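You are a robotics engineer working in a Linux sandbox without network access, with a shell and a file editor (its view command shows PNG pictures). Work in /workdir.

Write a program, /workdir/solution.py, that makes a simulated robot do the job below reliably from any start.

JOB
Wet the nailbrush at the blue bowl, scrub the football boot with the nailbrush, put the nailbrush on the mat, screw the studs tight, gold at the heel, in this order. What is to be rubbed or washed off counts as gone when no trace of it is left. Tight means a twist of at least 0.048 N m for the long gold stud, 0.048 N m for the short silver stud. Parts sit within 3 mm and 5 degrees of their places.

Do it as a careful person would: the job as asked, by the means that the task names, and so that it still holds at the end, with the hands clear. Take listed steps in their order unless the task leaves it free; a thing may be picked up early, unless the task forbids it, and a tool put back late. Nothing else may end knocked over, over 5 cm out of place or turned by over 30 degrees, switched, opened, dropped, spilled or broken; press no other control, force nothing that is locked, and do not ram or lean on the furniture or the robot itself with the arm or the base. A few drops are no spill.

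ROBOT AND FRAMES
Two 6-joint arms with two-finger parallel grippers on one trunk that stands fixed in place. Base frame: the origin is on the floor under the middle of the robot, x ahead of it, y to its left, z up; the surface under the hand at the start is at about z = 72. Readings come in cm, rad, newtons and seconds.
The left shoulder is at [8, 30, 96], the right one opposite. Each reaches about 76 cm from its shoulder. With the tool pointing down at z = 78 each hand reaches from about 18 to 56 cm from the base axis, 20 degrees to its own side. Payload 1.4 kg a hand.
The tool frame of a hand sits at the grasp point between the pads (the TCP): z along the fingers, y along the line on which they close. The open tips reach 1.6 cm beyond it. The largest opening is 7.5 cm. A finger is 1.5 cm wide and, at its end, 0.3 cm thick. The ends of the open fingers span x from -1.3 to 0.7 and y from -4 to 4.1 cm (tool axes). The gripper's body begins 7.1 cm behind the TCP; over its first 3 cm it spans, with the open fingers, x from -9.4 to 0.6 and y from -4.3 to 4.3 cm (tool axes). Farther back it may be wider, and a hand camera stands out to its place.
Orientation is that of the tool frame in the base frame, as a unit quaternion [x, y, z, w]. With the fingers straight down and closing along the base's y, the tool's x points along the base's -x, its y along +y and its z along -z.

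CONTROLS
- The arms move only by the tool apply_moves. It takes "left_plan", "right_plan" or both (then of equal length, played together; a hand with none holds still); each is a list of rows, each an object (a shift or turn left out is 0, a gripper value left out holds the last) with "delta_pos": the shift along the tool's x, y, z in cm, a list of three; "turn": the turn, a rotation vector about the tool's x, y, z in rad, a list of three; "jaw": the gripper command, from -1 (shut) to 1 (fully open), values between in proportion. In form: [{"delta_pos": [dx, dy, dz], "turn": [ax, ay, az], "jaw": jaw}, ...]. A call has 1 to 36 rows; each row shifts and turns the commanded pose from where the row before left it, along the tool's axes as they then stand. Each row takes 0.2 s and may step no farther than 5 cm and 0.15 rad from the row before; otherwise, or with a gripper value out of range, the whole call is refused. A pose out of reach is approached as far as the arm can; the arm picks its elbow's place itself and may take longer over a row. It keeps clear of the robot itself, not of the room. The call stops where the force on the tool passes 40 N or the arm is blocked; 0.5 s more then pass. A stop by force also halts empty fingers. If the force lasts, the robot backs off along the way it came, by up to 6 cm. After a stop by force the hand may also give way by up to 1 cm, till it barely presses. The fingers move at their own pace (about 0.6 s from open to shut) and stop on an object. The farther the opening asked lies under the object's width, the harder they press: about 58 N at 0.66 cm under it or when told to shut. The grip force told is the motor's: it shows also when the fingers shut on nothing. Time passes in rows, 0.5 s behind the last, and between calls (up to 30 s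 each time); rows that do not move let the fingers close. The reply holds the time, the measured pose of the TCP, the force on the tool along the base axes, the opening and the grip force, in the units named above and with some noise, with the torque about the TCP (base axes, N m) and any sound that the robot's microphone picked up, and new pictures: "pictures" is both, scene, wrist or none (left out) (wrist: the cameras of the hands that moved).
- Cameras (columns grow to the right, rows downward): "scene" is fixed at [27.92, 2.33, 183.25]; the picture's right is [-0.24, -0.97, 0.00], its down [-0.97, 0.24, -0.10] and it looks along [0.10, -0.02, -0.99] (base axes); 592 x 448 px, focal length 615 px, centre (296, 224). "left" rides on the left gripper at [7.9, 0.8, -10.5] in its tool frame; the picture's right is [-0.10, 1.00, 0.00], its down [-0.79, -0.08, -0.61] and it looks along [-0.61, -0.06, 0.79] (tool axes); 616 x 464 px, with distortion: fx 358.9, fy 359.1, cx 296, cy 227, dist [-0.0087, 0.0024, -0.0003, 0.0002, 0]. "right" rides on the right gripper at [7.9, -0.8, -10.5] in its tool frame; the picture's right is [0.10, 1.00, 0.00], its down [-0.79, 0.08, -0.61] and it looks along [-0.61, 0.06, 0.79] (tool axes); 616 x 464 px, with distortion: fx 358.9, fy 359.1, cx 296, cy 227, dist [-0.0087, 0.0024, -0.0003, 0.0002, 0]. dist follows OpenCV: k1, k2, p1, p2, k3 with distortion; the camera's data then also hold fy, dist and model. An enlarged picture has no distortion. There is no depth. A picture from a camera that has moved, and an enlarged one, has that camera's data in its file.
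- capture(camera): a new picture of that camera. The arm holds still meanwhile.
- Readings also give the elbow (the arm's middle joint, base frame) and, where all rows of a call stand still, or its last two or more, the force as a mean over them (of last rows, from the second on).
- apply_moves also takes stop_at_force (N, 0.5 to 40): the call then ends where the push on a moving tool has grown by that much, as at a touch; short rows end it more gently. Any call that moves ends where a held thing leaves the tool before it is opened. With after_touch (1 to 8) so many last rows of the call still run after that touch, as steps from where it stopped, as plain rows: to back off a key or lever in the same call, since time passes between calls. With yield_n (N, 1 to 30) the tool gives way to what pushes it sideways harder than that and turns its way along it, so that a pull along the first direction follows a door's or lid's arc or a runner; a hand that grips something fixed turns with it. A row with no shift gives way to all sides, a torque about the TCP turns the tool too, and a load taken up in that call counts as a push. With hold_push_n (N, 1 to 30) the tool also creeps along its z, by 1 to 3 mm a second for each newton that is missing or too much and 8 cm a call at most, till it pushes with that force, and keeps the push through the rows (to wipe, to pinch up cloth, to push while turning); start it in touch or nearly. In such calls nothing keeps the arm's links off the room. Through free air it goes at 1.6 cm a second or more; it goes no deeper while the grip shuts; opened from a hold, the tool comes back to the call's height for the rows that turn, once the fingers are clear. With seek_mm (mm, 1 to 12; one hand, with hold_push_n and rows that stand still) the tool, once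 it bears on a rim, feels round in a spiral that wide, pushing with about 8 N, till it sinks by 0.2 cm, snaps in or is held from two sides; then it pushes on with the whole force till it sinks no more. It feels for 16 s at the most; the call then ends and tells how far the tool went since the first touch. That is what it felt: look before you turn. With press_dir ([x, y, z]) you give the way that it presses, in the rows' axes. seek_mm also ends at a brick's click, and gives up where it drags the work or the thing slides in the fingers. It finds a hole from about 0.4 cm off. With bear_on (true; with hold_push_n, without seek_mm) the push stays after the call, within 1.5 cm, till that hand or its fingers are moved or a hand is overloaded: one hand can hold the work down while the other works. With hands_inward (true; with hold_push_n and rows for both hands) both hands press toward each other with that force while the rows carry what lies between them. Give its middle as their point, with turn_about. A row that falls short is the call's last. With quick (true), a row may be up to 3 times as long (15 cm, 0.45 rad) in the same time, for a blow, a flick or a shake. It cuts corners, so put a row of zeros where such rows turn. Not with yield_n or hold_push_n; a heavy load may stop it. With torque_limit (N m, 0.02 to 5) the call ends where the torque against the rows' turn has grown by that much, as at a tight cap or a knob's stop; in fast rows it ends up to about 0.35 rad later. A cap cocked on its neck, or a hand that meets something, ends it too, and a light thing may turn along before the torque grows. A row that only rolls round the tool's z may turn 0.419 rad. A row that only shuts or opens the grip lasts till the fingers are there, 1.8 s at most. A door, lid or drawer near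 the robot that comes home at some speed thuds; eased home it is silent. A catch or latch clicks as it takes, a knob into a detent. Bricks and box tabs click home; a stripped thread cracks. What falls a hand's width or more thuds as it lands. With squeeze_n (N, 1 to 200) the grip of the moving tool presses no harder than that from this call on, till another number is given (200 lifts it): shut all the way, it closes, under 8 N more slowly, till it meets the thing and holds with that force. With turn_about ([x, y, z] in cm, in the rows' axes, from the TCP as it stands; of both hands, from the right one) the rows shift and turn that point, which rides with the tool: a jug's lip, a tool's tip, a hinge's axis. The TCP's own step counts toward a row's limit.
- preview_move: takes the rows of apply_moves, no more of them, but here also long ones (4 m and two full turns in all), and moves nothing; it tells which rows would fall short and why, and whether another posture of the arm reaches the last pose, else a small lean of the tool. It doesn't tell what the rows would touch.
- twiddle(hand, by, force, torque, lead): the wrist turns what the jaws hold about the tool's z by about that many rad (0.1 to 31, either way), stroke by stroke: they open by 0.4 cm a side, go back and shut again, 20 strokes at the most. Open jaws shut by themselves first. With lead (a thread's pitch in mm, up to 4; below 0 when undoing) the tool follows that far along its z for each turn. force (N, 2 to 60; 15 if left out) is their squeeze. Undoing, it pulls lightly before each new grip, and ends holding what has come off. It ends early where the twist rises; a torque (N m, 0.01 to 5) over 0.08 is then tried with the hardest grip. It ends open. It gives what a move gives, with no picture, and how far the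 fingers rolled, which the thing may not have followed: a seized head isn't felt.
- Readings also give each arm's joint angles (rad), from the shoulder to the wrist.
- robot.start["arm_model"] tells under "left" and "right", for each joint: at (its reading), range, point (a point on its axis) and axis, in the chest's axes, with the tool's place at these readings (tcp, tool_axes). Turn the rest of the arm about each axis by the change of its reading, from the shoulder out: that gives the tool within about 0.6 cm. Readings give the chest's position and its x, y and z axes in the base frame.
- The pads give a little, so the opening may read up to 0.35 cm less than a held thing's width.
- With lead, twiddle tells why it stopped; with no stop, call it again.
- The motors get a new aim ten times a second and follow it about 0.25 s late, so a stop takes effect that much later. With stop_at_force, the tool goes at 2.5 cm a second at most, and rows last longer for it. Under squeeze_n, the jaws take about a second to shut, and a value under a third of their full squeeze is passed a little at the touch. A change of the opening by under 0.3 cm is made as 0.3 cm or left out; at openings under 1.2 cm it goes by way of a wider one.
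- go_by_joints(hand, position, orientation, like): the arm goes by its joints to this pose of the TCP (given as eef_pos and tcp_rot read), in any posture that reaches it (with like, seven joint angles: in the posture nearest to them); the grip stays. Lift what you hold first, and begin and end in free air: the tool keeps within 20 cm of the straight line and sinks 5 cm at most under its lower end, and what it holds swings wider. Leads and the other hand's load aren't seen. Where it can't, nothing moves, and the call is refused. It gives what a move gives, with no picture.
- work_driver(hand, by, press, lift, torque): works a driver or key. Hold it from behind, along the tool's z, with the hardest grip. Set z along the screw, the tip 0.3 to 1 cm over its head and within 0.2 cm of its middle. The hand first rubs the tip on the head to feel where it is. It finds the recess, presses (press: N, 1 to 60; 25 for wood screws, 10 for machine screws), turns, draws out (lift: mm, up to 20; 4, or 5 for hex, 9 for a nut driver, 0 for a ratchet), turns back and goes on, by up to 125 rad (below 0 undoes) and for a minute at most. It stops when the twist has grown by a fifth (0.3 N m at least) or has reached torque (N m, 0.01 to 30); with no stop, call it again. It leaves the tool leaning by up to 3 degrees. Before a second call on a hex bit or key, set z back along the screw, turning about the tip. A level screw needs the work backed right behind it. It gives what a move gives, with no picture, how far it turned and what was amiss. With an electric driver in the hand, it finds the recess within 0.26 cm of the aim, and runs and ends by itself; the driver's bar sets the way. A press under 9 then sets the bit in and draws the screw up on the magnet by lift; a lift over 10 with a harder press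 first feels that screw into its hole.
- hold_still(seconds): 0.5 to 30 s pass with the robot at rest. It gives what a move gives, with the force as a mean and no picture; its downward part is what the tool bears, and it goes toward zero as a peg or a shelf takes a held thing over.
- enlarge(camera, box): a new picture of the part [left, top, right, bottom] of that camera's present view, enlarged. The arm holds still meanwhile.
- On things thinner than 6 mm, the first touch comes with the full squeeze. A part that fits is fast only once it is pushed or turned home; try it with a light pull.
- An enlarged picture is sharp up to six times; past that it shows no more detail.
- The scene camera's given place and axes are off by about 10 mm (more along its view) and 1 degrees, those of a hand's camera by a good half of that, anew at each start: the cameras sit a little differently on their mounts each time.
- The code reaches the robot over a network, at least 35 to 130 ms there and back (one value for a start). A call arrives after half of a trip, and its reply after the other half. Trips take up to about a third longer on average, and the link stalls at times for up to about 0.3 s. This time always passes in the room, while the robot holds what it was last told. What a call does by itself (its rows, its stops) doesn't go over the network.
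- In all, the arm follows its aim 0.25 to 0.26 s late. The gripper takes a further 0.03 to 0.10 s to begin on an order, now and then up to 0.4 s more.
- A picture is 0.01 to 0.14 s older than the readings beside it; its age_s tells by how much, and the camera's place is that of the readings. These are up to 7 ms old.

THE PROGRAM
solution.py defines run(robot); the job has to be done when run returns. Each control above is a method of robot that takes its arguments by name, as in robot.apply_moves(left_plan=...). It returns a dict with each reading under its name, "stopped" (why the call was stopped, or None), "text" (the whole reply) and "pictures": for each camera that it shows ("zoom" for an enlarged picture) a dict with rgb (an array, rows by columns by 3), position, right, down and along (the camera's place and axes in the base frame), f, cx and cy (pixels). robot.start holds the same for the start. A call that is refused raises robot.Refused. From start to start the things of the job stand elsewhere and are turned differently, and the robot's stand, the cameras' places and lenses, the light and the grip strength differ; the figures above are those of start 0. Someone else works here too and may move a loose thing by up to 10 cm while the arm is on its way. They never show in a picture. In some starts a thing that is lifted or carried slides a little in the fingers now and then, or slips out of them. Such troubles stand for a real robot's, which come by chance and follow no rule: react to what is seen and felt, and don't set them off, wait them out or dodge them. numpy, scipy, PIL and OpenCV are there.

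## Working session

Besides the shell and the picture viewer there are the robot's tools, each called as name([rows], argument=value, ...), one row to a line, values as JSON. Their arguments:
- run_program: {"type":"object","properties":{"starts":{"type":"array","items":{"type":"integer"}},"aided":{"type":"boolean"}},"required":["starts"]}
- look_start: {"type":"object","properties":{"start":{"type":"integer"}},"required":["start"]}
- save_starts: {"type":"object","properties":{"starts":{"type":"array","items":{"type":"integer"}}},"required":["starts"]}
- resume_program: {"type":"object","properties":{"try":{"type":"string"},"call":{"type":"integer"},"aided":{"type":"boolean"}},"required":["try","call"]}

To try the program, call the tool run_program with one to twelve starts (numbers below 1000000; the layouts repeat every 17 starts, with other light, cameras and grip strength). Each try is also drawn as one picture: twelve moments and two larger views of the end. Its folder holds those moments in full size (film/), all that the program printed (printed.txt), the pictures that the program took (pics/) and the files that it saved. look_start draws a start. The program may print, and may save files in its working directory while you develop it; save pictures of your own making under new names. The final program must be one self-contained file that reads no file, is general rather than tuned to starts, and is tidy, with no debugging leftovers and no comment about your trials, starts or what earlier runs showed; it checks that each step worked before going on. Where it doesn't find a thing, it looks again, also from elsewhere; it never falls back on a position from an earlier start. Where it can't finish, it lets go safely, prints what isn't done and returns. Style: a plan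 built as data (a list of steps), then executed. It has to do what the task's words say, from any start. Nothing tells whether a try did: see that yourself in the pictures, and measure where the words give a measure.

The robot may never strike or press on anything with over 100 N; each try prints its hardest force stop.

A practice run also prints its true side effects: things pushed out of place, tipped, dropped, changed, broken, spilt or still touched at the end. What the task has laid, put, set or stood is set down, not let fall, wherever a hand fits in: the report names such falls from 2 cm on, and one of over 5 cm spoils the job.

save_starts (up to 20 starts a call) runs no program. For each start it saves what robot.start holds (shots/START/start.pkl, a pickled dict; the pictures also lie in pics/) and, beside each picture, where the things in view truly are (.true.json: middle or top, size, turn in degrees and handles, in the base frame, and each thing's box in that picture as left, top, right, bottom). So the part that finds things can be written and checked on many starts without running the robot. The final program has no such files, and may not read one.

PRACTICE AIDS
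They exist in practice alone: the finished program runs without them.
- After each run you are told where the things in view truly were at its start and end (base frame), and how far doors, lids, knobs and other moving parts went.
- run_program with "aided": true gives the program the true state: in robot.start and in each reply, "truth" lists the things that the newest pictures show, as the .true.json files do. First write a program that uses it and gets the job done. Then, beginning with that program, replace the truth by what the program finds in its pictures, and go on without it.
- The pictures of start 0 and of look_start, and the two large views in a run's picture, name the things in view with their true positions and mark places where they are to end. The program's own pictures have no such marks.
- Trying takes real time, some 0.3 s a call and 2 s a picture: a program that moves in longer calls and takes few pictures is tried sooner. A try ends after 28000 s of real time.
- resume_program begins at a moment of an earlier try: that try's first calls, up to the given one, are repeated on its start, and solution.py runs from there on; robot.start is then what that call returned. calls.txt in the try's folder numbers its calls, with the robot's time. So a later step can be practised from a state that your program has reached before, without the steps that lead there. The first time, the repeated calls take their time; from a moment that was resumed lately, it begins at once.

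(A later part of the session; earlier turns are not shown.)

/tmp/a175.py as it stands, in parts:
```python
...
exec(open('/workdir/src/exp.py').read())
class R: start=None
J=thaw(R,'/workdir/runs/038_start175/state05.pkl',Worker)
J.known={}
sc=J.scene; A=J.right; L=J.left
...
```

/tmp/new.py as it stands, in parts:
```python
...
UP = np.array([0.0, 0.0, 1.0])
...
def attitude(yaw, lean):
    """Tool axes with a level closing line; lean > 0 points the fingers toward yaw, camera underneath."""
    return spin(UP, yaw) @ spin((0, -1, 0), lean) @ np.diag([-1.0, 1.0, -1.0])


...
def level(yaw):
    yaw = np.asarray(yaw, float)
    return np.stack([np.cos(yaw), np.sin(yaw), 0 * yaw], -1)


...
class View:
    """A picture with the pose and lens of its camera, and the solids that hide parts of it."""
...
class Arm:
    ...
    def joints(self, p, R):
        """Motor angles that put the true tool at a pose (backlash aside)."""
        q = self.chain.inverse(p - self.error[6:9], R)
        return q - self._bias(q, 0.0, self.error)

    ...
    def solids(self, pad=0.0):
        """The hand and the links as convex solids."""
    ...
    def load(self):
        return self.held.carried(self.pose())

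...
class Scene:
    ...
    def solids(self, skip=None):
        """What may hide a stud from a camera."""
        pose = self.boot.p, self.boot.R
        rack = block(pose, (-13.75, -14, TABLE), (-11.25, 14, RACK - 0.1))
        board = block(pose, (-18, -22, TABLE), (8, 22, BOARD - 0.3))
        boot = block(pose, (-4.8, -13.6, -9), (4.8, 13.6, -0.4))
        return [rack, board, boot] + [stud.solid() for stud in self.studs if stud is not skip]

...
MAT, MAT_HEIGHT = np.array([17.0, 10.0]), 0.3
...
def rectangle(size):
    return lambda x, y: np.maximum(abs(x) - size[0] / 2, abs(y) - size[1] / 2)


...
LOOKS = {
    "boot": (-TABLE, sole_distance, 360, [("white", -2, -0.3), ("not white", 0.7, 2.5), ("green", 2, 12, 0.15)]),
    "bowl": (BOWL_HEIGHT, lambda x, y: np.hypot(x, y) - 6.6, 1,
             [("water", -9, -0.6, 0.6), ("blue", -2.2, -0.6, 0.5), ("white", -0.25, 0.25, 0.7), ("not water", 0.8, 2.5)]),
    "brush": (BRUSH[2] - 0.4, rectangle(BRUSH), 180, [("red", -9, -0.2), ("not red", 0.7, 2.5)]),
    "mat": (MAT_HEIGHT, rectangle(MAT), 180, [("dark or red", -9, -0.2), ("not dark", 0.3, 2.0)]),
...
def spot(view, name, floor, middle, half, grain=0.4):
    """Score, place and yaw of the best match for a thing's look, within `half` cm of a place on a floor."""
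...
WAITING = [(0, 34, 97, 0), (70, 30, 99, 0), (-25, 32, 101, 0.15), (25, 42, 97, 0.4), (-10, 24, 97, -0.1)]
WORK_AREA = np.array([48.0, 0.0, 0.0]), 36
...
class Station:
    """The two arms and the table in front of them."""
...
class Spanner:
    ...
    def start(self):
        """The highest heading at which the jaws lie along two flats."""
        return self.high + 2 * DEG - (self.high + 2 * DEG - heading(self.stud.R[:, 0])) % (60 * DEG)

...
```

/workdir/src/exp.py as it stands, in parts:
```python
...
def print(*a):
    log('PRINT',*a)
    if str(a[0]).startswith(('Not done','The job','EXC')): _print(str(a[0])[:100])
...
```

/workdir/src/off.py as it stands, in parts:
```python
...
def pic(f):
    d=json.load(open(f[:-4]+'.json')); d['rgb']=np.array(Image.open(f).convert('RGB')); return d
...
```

```bash
cd /workdir; sed -i 's/^class R: start=None/import builtins; print=builtins.print\nclass R: start=None/' /tmp/a175.py; sed -i "s/^J.known={}/J.known={}; print=builtins.print/" /tmp/a175.py; cd /tmp; python3 /tmp/a175.py | tail -90; ls /workdir/log.txt
```

```text
boot [49.25 14.33 86.4 ] -0.34681494967005605 mat [43.25 23.93 72.3 ] -90.0 bowl [ 50.39 -18.09  76.64] searched False
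errR [-0.73 -0.07 -0.88  5.22  0.21 -3.11] [ 0.21  1.14 -1.08]
errL [ 0.57 -0.07 -1.01  3.35  0.79  0.5 ] [ 0.26  0.4  -0.68]
left stow ease -1.0
y -8 [-1.0, -1.0, -1.0, -1.0, -1.0, -1.0, -1.0, -1.0, -1.0, -1.0, -1.0, -1.0]
  nouse [np.float64(3.2), np.float64(2.0), -1.0, -1.0, -1.0, np.float64(3.1), np.float64(3.2), np.float64(3.2), np.float64(3.2), np.float64(3.2), np.float64(3.2), np.float64(3.2)]
y -5 [-1.0, -1.0, -1.0, -1.0, -1.0, -1.0, -1.0, -1.0, -1.0, -1.0, -1.0, -1.0]
  nouse [np.float64(3.1), -1.0, -1.0, -1.0, -1.0, np.float64(2.9), np.float64(3.2), np.float64(3.2), np.float64(3.2), np.float64(3.2), np.float64(3.2), np.float64(3.2)]
lean -10 stow -1.0
lean -5 stow -1.0
lean -0 stow -1.0
lean 5 stow -1.0
lean 10 stow -1.0
lean 15 stow -1.0
lean 20 stow -1.0
lean 25 stow -1.0
lean 30 stow -1.0
lean 35 stow -1.0
lean 40 stow -1.0
lean 45 stow -1.0
lean 50 stow -1.0
lean 55 stow -1.0
lean 60 stow -1.0
/workdir/log.txt
```

```bash
cd /workdir; rm -f log.txt; cat src/p6_things.py | sed -n 1,125p; ls runs/037_start175/pics | grep scene
```

```text
# ---------------------------------------------------------------- finding the boot, the bowl, the brush and the mat

BRUSH = np.array([10.5, 3.8, 3.7])
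BACK, ROUNDING = 1.8, 0.35                # of the brush's red back
BRISTLES = np.array([9.4, 2.6])
BOWL_RIM, BOWL_HEIGHT = (6.35, 6.85), 5.0
MAT, MAT_HEIGHT = np.array([17.0, 10.0]), 0.3
TABLE_HEIGHT = 72.0                       # as the robot's description gives it


class Brush(Body):
    """p is the middle of the back's top face, x runs along it, the bristles point down z."""

    CENTRE = np.array([0, 0, -BACK / 2])

    @property
    def foot(self):
        return self.p - BRUSH[2] * self.axis

    def solid(self, pad=0.0):
        return block((self.p, self.R), -BRUSH * [0.5, 0.5, 1] - pad, BRUSH * [0.5, 0.5, 0] + pad)

    def spheres(self):
        centres = np.array(list(itertools.product(np.linspace(-4.4, 4.4, 5), (-1.1, 1.1), (-0.9, -2.8))))
        return np.c_[self.p + centres @ self.R.T, np.full(len(centres), 0.9)]


def corners(low, high):
    return np.array(list(itertools.product(*zip(low, high))), float)


BACK_HULL = np.array([corner * (np.r_[BRUSH[:2], BACK] / 2 - ROUNDING + ROUNDING * unit(out)) + Brush.CENTRE
                      for corner in corners([-1] * 3, [1] * 3) for out in corners([0] * 3, [1] * 3)[1:]])
BRISTLE_HULL = corners([*-BRISTLES / 2, -BRUSH[2]], [*BRISTLES / 2, -BACK])


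def red_parts(view):
    return colour_classes(cv2.GaussianBlur(view.rgb.astype(np.float32), (0, 0), 0.7))["red"].astype(np.float32)


class Silhouette:
    """The red of a picture round a place, for fitting the brush to; further `solids` may hide parts of it."""

    BLURS = (0.6, 0.2)

    def __init__(self, view, place, solids=(), radius=9.0):
        self.view, self.depth = view, max((place - view.p) @ view.R[:, 2], 5.0)
        step = max(1, int(0.22 * view.focal[0] / self.depth))
        self.grain = step * self.depth / view.focal[0]
        columns, rows = view.size // step
        red = red_parts(view)[:rows * step, :columns * step].reshape(rows, step, columns, step).mean((1, 3))
        pixels = (np.stack(np.meshgrid(np.arange(columns), np.arange(rows)), -1) + 0.5) * step - 0.5
        points = view.p + view.rays(pixels) * np.linalg.norm(place - view.p)
        known = np.linalg.norm(points - place, axis=2) < radius
        known[known] = view.shows(points[known], solids) | (red[known] > 0.9)
        self.at = view.slopes(pixels[known]) * self.depth
        self.red = {blur: ndimage.gaussian_filter(red * known, blur / self.grain)[known]
                    / ndimage.gaussian_filter(1.0 * known, blur / self.grain)[known] for blur in self.BLURS}

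    def outside(self, hull, brush):
        """How far (cm) each sample lies outside the outline of a convex part of a brush."""
        d = (brush.p + hull @ brush.R.T - self.view.p) @ self.view.R
        xy = d[:, :2] / np.maximum(d[:, 2:], 0.5) * self.depth
        xy = xy[cv2.convexHull(xy.astype(np.float32), returnPoints=False)[:, 0]]
        normals = unit((np.roll(xy, -1, 0) - xy)[:, ::-1] * [1, -1])
        return (normals @ self.at.T - (xy * normals).sum(1, keepdims=True)).max(0)

    def expected(self, brush, blur):
        """The red that a brush would show, and the samples near its back."""
        back = self.outside(BACK_HULL, brush)
        red = ndtr(-back / blur)
        if (self.view.p - brush.p) @ brush.axis < -BACK:
            red -= ndtr(-np.maximum(back, self.outside(BRISTLE_HULL, brush)) / blur)
        return red, back < 1.5

    def overlap(self, brush, blur):
        red, near = self.expected(brush, blur)
        both, either = np.minimum(red, self.red[blur])[near].sum(), np.maximum(red, self.red[blur])[near].sum()
        return both / (either + 0.5 / self.grain ** 2)


def fit_brush(guess, silhouettes, doubt, pivot=None, blurs=Silhouette.BLURS):
    """Move the brush's model onto the red in pictures; `doubt` is the guess's, in cm and rad about its own axes."""
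    pivot, doubt = guess.middle if pivot is None else pivot, np.array(doubt, float)
    free = np.eye(6)[doubt > 0] * doubt

    def moved(x):
        shift, turn = (x @ free).reshape(2, 3) @ guess.R.T
        R = from_vector(turn)
        return guess.placed(pivot + shift + R @ (guess.p - pivot), R @ guess.R)

    def misfit(x, blur):
        brush = moved(x)
        return np.concatenate([(s.expected(brush, blur)[0] - s.red[blur]) * s.grain / 0.15 for s in silhouettes] + [x])

    x = np.zeros(len(free))
    for blur in blurs:
        x = least_squares(misfit, x, args=(blur,), max_nfev=14, xtol=1e-3, ftol=1e-3).x
    brush = moved(x)
    brush.score = np.mean([s.overlap(brush, blurs[-1]) for s in silhouettes])
    return brush


def any_brush(silhouettes, middle):
    """The brush near a point that several pictures show, however it lies."""
    rough, doubt = [], (2, 2, 2, 0.5, 0.5, 0.5)
    for roll, pitch in itertools.product(np.arange(4) * np.pi / 2, (0, -0.7, 0.7)):
        turns = spin(UP, np.arange(12) * np.pi / 12) @ spin((0, 1, 0), pitch) @ spin((1, 0, 0), roll)
        starts = [Brush(middle - R @ Brush.CENTRE, R) for R in (*turns, *(spin(UP, np.pi) @ turns))]
        start = max(starts, key=lambda brush: sum(s.overlap(brush, 0.6) for s in silhouettes))
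        rough.append(fit_brush(start, silhouettes, doubt, blurs=(0.6,)))
    rough = sorted(rough, key=lambda brush: -brush.score)[:5]
    return max((fit_brush(brush, silhouettes, doubt, blurs=(0.2,)) for brush in rough), key=lambda brush: brush.score)


def lying_level(brush):
    """A brush laid on the face that is nearest to the ground, and which of its axes is then upright."""
    upright = abs(brush.R[2]) == abs(brush.R[2]).max()
    R = Rotation.align_vectors([UP * np.sign(brush.R[2] @ upright)], [brush.R @ upright])[0].as_matrix() @ brush.R
    return brush.placed(brush.middle - R @ brush.CENTRE, R), upright


def red_spot(view, scene, near, radius):
000_scene.json
000_scene.png
005_scene.json
005_scene.png
```

```bash
cd /workdir; sed -n 125,210p src/p6_things.py; grep -n "def colour_classes" -A22 src/p3_boot.py
```

```text
def red_spot(view, scene, near, radius):
    """Where the largest red patch near a place on the table lies, or None."""
    _, _, stats, middles = cv2.connectedComponentsWithStats(red_parts(view).astype(np.uint8))
    spots = []
    for pixels, middle in zip(stats[1:, 4], middles[1:]):
        if pixels > 40 and view.rays(middle)[2] < -0.2:
            place = view.on_plane(middle, scene.boot.p[2] + 2.5)
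            if view.p[2] < place[2] or sole_distance(*scene.boot.local(place)[:2]) > 1:
                place = view.on_plane(middle, scene.table + 2.5)
            area, on_table = pixels / view.scale(place) ** 2, box_distance(scene.boot.local(place), *TABLE_AREA) < 7
            if 4 < area < 120 and on_table and np.linalg.norm((place - near)[:2]) < radius:
                spots.append((area, place))
    return max(spots, key=lambda spot: spot[0], default=(0, None))[1]


def bowl_colours(view, bowl):
    """Whether the far side of a bowl's rim has blue inside and none outside."""
    around = level(heading(bowl.p - view.p) + np.linspace(-1.5, 1.5, 30))
    points = bowl.p + np.array([5.9 * around - 0.7 * UP, 7.7 * around])
    inside, outside = colour_classes(view.colours(points, 0.2))["blue"][:, view.shows(points[0]) & view.shows(points[1])]
    return (inside & ~outside).sum() >= 0.5 * len(inside)


def sole_distance(x, y):
    """Distance from the outline of the sole, below zero inside."""
    along = np.clip(y, -10.1, 9.6)
    return np.hypot(x, y - along) - np.interp(along, [-10.1, -6.5, -3, 3, 9.6], [3.7, 5.2, 4.95, 4.1, 3.9])


def rectangle(size):
    return lambda x, y: np.maximum(abs(x) - size[0] / 2, abs(y) - size[1] / 2)


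def colour_classes(rgb):
    red, green, blue = np.moveaxis(rgb + 6, -1, 0)
    value, least = rgb.max(-1), rgb.min(-1)
    bright = np.percentile(value, 90)
    reddish, bluish = np.log(red / green), np.log(blue / green)
    classes = {"red": (reddish + 0.8 * bluish > 0.31) & (bluish + 0.17 * reddish < 0.125),
               "blue": (blue > 1.2 * red) & (blue > 1.05 * green),
               "green": (green > 1.13 * red) & (green > blue),
               "white": (least > 0.72 * value) & (value > 0.62 * bright),
               "dark": (least > 0.6 * value) & (value < 0.5 * bright)}
    classes["dark or red"] = classes["dark"] | classes["red"]
    classes["water"] = classes["blue"] | classes["white"]
    return {**classes, **{"not " + name: ~found for name, found in classes.items()}}


# A thing's height over the table, its outline, its symmetry, and the colours at distances from that outline.
LOOKS = {
    "boot": (-TABLE, sole_distance, 360, [("white", -2, -0.3), ("not white", 0.7, 2.5), ("green", 2, 12, 0.15)]),
    "bowl": (BOWL_HEIGHT, lambda x, y: np.hypot(x, y) - 6.6, 1,
             [("water", -9, -0.6, 0.6), ("blue", -2.2, -0.6, 0.5), ("white", -0.25, 0.25, 0.7), ("not water", 0.8, 2.5)]),
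    "brush": (BRUSH[2] - 0.4, rectangle(BRUSH), 180, [("red", -9, -0.2), ("not red", 0.7, 2.5)]),
    "mat": (MAT_HEIGHT, rectangle(MAT), 180, [("dark or red", -9, -0.2), ("not dark", 0.3, 2.0)]),
}


def spot(view, name, floor, middle, half, grain=0.4):
    """Score, place and yaw of the best match for a thing's look, within `half` cm of a place on a floor."""
    height, outline, symmetry, bands = LOOKS[name]

    def sheet(reach):
        steps = np.arange(-int(reach / grain), int(reach / grain) + 1) * grain
        return np.stack(np.meshgrid(steps, steps, [0], indexing="ij"), -1)[:, :, 0]

    points = sheet(half + 10) + [middle[0], middle[1], floor + height]
    known = cv2.erode(view.shows(points.reshape(-1, 3)).reshape(points.shape[:2]).astype(np.float32), np.ones((3, 3)))
    classes = colour_classes(view.colours(points, grain))
    window, best = sheet(14 + max(band[2] for band in bands) if name == "boot" else 12), (0.0, None, 0.0)
    for yaw in np.arange(-symmetry // 2, symmetry // 2, 6) * DEG:
        distance = outline(*np.moveaxis(window @ spin(UP, yaw), -1, 0)[:2])
        score = (abs(points - middle)[..., :2].max(-1) <= half).astype(float)
        for colour, near, far, *enough in bands:
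            band = ((distance > near) & (distance < far)).astype(np.float32)
            seen, right = (cv2.filter2D(layer, -1, band / band.sum(), borderType=cv2.BORDER_CONSTANT)
                           for layer in (known, known * classes[colour]))
            score *= np.clip(right / (0.85 * seen + 0.15) / (enough or [1])[0], 0, 1)
        if score.max() > best[0]:
            best = score.max(), points[np.unravel_index(score.argmax(), score.shape)], yaw
    return best
```

View /workdir/runs/037_start175/pics/005_scene.png

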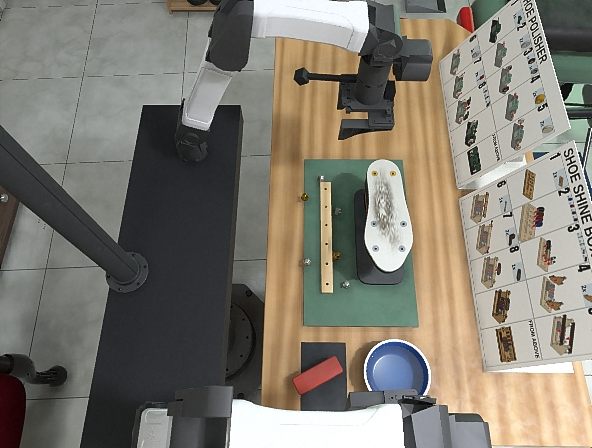

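```bash
cd /tmp; cat > /tmp/mat.py <<'EOF'
exec(open('/workdir/src/off.py').read())
import builtins,re,multiprocessing as mp; print=builtins.print
LAY=pickle.load(open('/workdir/layouts.pkl','rb'))
def one(d):
    n=int(d.split('start')[-1]); fs=sorted(glob.glob(d+'/pics/*_scene.png'))
    if len(fs)<2 or int(fs[1].split('/')[-1][:3])>12: return None
    class R: start=pickle.load(open('/workdir/shots/%d/start.pkl'%(n%17),'rb'))
    S=Station(R)
    for arm in (S.left,S.right):
        a,r,h,l=WAITING[0]; arm.q=arm.joints(arm.base*[1,1,0]+r*level(0)+h*UP,attitude(0,l))
    v=View(pic(fs[1]),solids=S.left.solids(1.0)+S.right.solids(1.0))
    T=LAY[n%17]; mat=np.array([t for t in T if 'mat'==t['name']][0]['top']); boot=np.array([t for t in T if 'boot' in t['name']][0]['centre'])
    out=[]
    for bands in VARS:
        LOOKS['mat']=(MAT_HEIGHT,rectangle(MAT),180,bands)
        s,p,_=spot(v,'mat',72,*WORK_AREA); t=spot(v,'mat',72,mat,4)[0]; f=spot(v,'mat',72,boot,14)[0]
        out.append((s,np.linalg.norm((p-mat)[:2]),t,f))
    return n,out
VARS=[[("dark or red", -9, -0.2), ("not dark", 0.3, 2.0)],
      [("dark or red", -9, -0.2), ("not dark", 0.3, 2.0),("not green",0.3,2.0,0.8)]]
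ds={int(d.split('start')[-1]):d for d in sorted(glob.glob('/workdir/runs/0[23]*_start*'))}
with mp.Pool(4) as P: res=[r for r in P.map(one,list(ds.values())) if r]
print(len(res))
for n,o in sorted(res):
    if o[0][1]>3 or o[1][1]>3 or o[0][3]>0.55 or o[0][2]<0.7: print(n,n%17,' | '.join('best %.2f off %4.1f true %.2f boot %.2f'%x for x in o))
for k in range(2): print(np.percentile([o[k][3] for n,o in res],[50,90,100]).round(2),np.percentile([o[k][2] for n,o in res],[0,10,50]).round(2))
EOF
nproc; time python3 /tmp/mat.py
```

```text
2
106
0 0 best 0.96 off  2.1 true 0.97 boot 0.75 | best 0.96 off  2.1 true 0.97 boot 0.71
1 1 best 0.94 off  1.2 true 0.94 boot 0.70 | best 0.94 off  1.2 true 0.94 boot 0.70
3 3 best 0.99 off  1.5 true 0.98 boot 0.69 | best 0.99 off  1.5 true 0.98 boot 0.68
4 4 best 0.97 off  0.7 true 0.97 boot 0.59 | best 0.97 off  0.7 true 0.97 boot 0.50
5 5 best 1.00 off  1.6 true 1.00 boot 0.75 | best 1.00 off  1.6 true 1.00 boot 0.75
6 6 best 0.95 off  1.4 true 0.95 boot 0.70 | best 0.95 off  1.4 true 0.95 boot 0.59
8 8 best 0.94 off  1.5 true 0.94 boot 0.69 | best 0.94 off  1.5 true 0.94 boot 0.56
9 9 best 0.94 off  3.2 true 0.93 boot 0.56 | best 0.94 off  3.2 true 0.93 boot 0.55
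10 10 best 0.88 off  0.6 true 0.87 boot 0.61 | best 0.88 off  0.6 true 0.87 boot 0.59
11 11 best 0.96 off  2.1 true 0.95 boot 0.66 | best 0.96 off  2.1 true 0.95 boot 0.65
12 12 best 0.95 off  1.0 true 0.96 boot 0.68 | best 0.95 off  1.0 true 0.96 boot 0.65
13 13 best 0.97 off  1.5 true 0.97 boot 0.60 | best 0.97 off  1.5 true 0.97 boot 0.60
14 14 best 0.97 off  1.4 true 0.98 boot 0.64 | best 0.97 off  1.4 true 0.98 boot 0.58
15 15 best 0.73 off 30.5 true 0.57 boot 0.71 | best 0.73 off 30.5 true 0.57 boot 0.71
17 0 best 0.99 off  1.9 true 0.98 boot 0.78 | best 0.99 off  1.9 true 0.98 boot 0.78
23 6 best 0.98 off  2.4 true 0.98 boot 0.71 | best 0.98 off  2.4 true 0.98 boot 0.66
24 7 best 0.99 off  2.1 true 0.99 boot 0.62 | best 0.99 off  2.1 true 0.99 boot 0.49
27 10 best 0.93 off  0.4 true 0.92 boot 0.61 | best 0.93 off  0.4 true 0.92 boot 0.59
28 11 best 0.97 off  1.4 true 0.97 boot 0.58 | best 0.97 off  1.4 true 0.97 boot 0.58
30 13 best 0.96 off  2.1 true 0.97 boot 0.61 | best 0.96 off  2.1 true 0.97 boot 0.61
34 0 best 0.99 off  1.1 true 0.97 boot 0.75 | best 0.99 off  1.1 true 0.97 boot 0.74
38 4 best 0.91 off  3.0 true 0.92 boot 0.57 | best 0.91 off  3.0 true 0.92 boot 0.53
39 5 best 0.99 off  2.3 true 0.99 boot 0.73 | best 0.99 off  2.3 true 0.99 boot 0.69
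40 6 best 0.97 off  1.7 true 0.97 boot 0.73 | best 0.97 off  1.7 true 0.97 boot 0.65
41 7 best 0.98 off  2.0 true 0.98 boot 0.62 | best 0.98 off  2.0 true 0.98 boot 0.47
44 10 best 0.89 off  3.7 true 0.89 boot 0.67 | best 0.89 off  3.7 true 0.89 boot 0.53
45 11 best 0.99 off  2.1 true 1.00 boot 0.74 | best 0.99 off  2.1 true 1.00 boot 0.65
46 12 best 0.88 off  0.9 true 0.88 boot 0.65 | best 0.88 off  0.9 true 0.88 boot 0.59
47 13 best 0.97 off  2.8 true 0.98 boot 0.67 | best 0.97 off  2.8 true 0.98 boot 0.57
48 14 best 0.98 off  1.2 true 0.99 boot 0.68 | best 0.98 off  1.2 true 0.99 boot 0.60
49 15 best 0.76 off  2.3 true 0.77 boot 0.62 | best 0.76 off  2.3 true 0.77 boot 0.58
54 3 best 0.99 off  2.4 true 0.99 boot 0.68 | best 0.99 off  2.4 true 0.99 boot 0.68
55 4 best 0.98 off  1.4 true 0.97 boot 0.63 | best 0.98 off  1.4 true 0.97 boot 0.63
56 5 best 0.68 off 33.1 true 0.66 boot 0.68 | best 0.64 off  1.2 true 0.66 boot 0.60
57 6 best 0.99 off  0.9 true 0.98 boot 0.67 | best 0.99 off  0.9 true 0.98 boot 0.59
58 7 best 0.98 off  1.3 true 0.99 boot 0.70 | best 0.98 off  1.3 true 0.99 boot 0.70
60 9 best 0.95 off  0.3 true 0.95 boot 0.56 | best 0.95 off  0.3 true 0.95 boot 0.56
61 10 best 0.91 off  1.4 true 0.91 boot 0.63 | best 0.91 off  1.4 true 0.91 boot 0.52
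62 11 best 0.96 off  0.8 true 0.96 boot 0.67 | best 0.96 off  0.8 true 0.96 boot 0.62
63 12 best 0.91 off  3.7 true 0.91 boot 0.60 | best 0.91 off  3.7 true 0.91 boot 0.52
65 14 best 0.95 off  3.0 true 0.94 boot 0.69 | best 0.95 off  3.0 true 0.94 boot 0.64
66 15 best 1.00 off  0.9 true 0.99 boot 0.74 | best 1.00 off  0.9 true 0.99 boot 0.70
105 3 best 0.99 off  2.3 true 0.99 boot 0.72 | best 0.99 off  2.3 true 0.99 boot 0.68
107 5 best 0.90 off  2.5 true 0.89 boot 0.69 | best 0.90 off  2.5 true 0.89 boot 0.60
108 6 best 0.99 off  1.5 true 1.00 boot 0.70 | best 0.99 off  1.5 true 1.00 boot 0.65
109 7 best 0.86 off  3.1 true 0.87 boot 0.71 | best 0.86 off  3.1 true 0.87 boot 0.62
112 10 best 0.87 off  3.4 true 0.88 boot 0.58 | best 0.87 off  3.4 true 0.88 boot 0.57
113 11 best 0.97 off  1.8 true 0.97 boot 0.64 | best 0.97 off  1.8 true 0.97 boot 0.59
114 12 best 0.96 off  2.5 true 0.95 boot 0.62 | best 0.96 off  2.5 true 0.95 boot 0.45
115 13 best 0.94 off  2.1 true 0.94 boot 0.59 | best 0.94 off  2.1 true 0.94 boot 0.53
116 14 best 0.96 off  1.8 true 0.97 boot 0.68 | best 0.96 off  1.8 true 0.97 boot 0.59
118 16 best 0.83 off  2.3 true 0.82 boot 0.68 | best 0.83 off  2.3 true 0.82 boot 0.65
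120 1 best 0.97 off  0.7 true 0.97 boot 0.74 | best 0.97 off  0.7 true 0.97 boot 0.66
121 2 best 0.97 off  2.6 true 0.97 boot 0.63 | best 0.97 off  2.6 true 0.97 boot 0.61
122 3 best 0.99 off  1.5 true 0.99 boot 0.68 | best 0.99 off  1.5 true 0.99 boot 0.63
123 4 best 0.99 off  0.6 true 0.98 boot 0.63 | best 0.99 off  0.6 true 0.98 boot 0.63
124 5 best 0.98 off  2.6 true 0.99 boot 0.71 | best 0.98 off  2.6 true 0.99 boot 0.64
127 8 best 0.97 off  0.7 true 0.97 boot 0.58 | best 0.97 off  0.7 true 0.97 boot 0.58
128 9 best 0.96 off  0.5 true 0.95 boot 0.57 | best 0.96 off  0.5 true 0.95 boot 0.52
129 10 best 0.90 off  1.5 true 0.89 boot 0.61 | best 0.90 off  1.5 true 0.89 boot 0.49
131 12 best 0.97 off  1.9 true 0.98 boot 0.65 | best 0.97 off  1.9 true 0.98 boot 0.62
132 13 best 0.97 off  2.3 true 0.97 boot 0.61 | best 0.97 off  2.3 true 0.97 boot 0.57
134 15 best 0.99 off  0.9 true 0.99 boot 0.74 | best 0.99 off  0.9 true 0.99 boot 0.66
136 0 best 0.99 off  1.4 true 0.99 boot 0.70 | best 0.99 off  1.4 true 0.99 boot 0.69
138 2 best 0.98 off  6.0 true 0.74 boot 0.64 | best 0.98 off  6.0 true 0.74 boot 0.64
139 3 best 0.98 off  1.4 true 0.99 boot 0.66 | best 0.98 off  1.4 true 0.99 boot 0.58
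141 5 best 0.97 off  2.0 true 1.00 boot 0.72 | best 0.97 off  2.0 true 1.00 boot 0.69
142 6 best 0.99 off  2.8 true 0.98 boot 0.72 | best 0.99 off  2.8 true 0.98 boot 0.67
143 7 best 0.99 off  1.8 true 0.99 boot 0.74 | best 0.99 off  1.8 true 0.99 boot 0.65
146 10 best 0.93 off  4.8 true 0.94 boot 0.61 | best 0.93 off  4.8 true 0.94 boot 0.55
147 11 best 0.98 off  0.8 true 0.99 boot 0.61 | best 0.98 off  0.8 true 0.99 boot 0.55
149 13 best 0.98 off  2.3 true 0.98 boot 0.62 | best 0.98 off  2.3 true 0.98 boot 0.62
150 14 best 0.96 off  3.3 true 0.95 boot 0.70 | best 0.96 off  3.3 true 0.95 boot 0.65
151 15 best 0.98 off  0.9 true 0.98 boot 0.70 | best 0.98 off  0.9 true 0.98 boot 0.63
152 16 best 0.81 off  2.6 true 0.81 boot 0.60 | best 0.81 off  2.6 true 0.81 boot 0.58
153 0 best 0.99 off  2.0 true 0.99 boot 0.76 | best 0.99 off  2.0 true 0.99 boot 0.75
154 1 best 0.98 off  0.4 true 0.97 boot 0.62 | best 0.98 off  0.4 true 0.97 boot 0.57
156 3 best 0.99 off  4.3 true 1.00 boot 0.69 | best 0.99 off  4.3 true 1.00 boot 0.68
157 4 best 0.95 off  3.2 true 0.93 boot 0.65 | best 0.95 off  3.2 true 0.93 boot 0.65
158 5 best 0.99 off  2.1 true 0.99 boot 0.71 | best 0.99 off  2.1 true 0.99 boot 0.65
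159 6 best 0.95 off  6.2 true 0.73 boot 0.63 | best 0.95 off  6.2 true 0.73 boot 0.47
160 7 best 0.87 off  1.1 true 0.88 boot 0.70 | best 0.87 off  1.1 true 0.88 boot 0.63
161 8 best 0.96 off  2.6 true 0.97 boot 0.56 | best 0.96 off  2.6 true 0.97 boot 0.56
162 9 best 0.94 off  0.7 true 0.95 boot 0.57 | best 0.94 off  0.7 true 0.95 boot 0.56
163 10 best 0.95 off  1.8 true 0.94 boot 0.61 | best 0.95 off  1.8 true 0.94 boot 0.53
164 11 best 0.95 off  1.1 true 0.96 boot 0.72 | best 0.95 off  1.1 true 0.96 boot 0.66
165 12 best 0.96 off  3.1 true 0.96 boot 0.65 | best 0.96 off  3.1 true 0.96 boot 0.65
166 13 best 0.89 off  3.2 true 0.88 boot 0.61 | best 0.89 off  3.2 true 0.88 boot 0.49
167 14 best 0.95 off  3.8 true 0.96 boot 0.70 | best 0.95 off  3.8 true 0.96 boot 0.61
168 15 best 0.72 off  3.2 true 0.72 boot 0.64 | best 0.72 off  3.2 true 0.72 boot 0.60
169 16 best 1.00 off  2.4 true 1.00 boot 0.71 | best 1.00 off  2.4 true 1.00 boot 0.71
170 0 best 1.00 off  0.7 true 0.99 boot 0.70 | best 1.00 off  0.7 true 0.99 boot 0.68
171 1 best 0.97 off  2.8 true 0.97 boot 0.64 | best 0.97 off  2.8 true 0.97 boot 0.59
172 2 best 0.96 off  3.8 true 0.96 boot 0.61 | best 0.96 off  3.8 true 0.96 boot 0.61
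173 3 best 0.98 off  1.9 true 0.98 boot 0.73 | best 0.98 off  1.9 true 0.98 boot 0.73
174 4 best 0.97 off  2.3 true 0.97 boot 0.59 | best 0.97 off  2.3 true 0.97 boot 0.48
175 5 best 0.74 off 43.9 true 0.72 boot 0.78 | best 0.73 off  2.3 true 0.72 boot 0.66
176 6 best 0.98 off  2.1 true 0.98 boot 0.67 | best 0.98 off  2.1 true 0.98 boot 0.58
[0.66 0.73 0.78] [0.57 0.87 0.97]
[0.6  0.69 0.78] [0.57 0.87 0.97]
real	1m35.557s
user	3m3.354s
sys	0m5.199s
```

```bash
cd /workdir; for s in 167 168; do echo == $s; grep -n -i "force\|stop" runs/037_start$s/calls.txt | grep -v "twist\|torque" | cut -c1-220 | head -10; done; awk '{print $4,$5,$6,$7,$8,$9,$10,$11,$12}' runs/037_start167/calls.txt | sort | uniq -c | sort -rn | head; cat /tmp/pm.py
```

```text
== 167
== 168
   1175 apply_moves        
    167 enlarge        
     67 go_by_joints        
     51 capture        
import glob,sys,json,subprocess
def picmap(run):
    calls=[(int(l.split()[0]),float(l.split()[1])) for l in open(run+'/calls.txt') if l.split() and l.split()[-1] in('capture','enlarge')]
    fs=[f for f in sorted(glob.glob(run+'/pics/*.png'),key=lambda f:int(f.split('/')[-1].split('_')[0])) if not f.split('/')[-1].startswith('000')]
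    assert len(calls)==len(fs),(len(calls),len(fs))
    return {c:f for (c,t),f in zip(calls,fs)}
```

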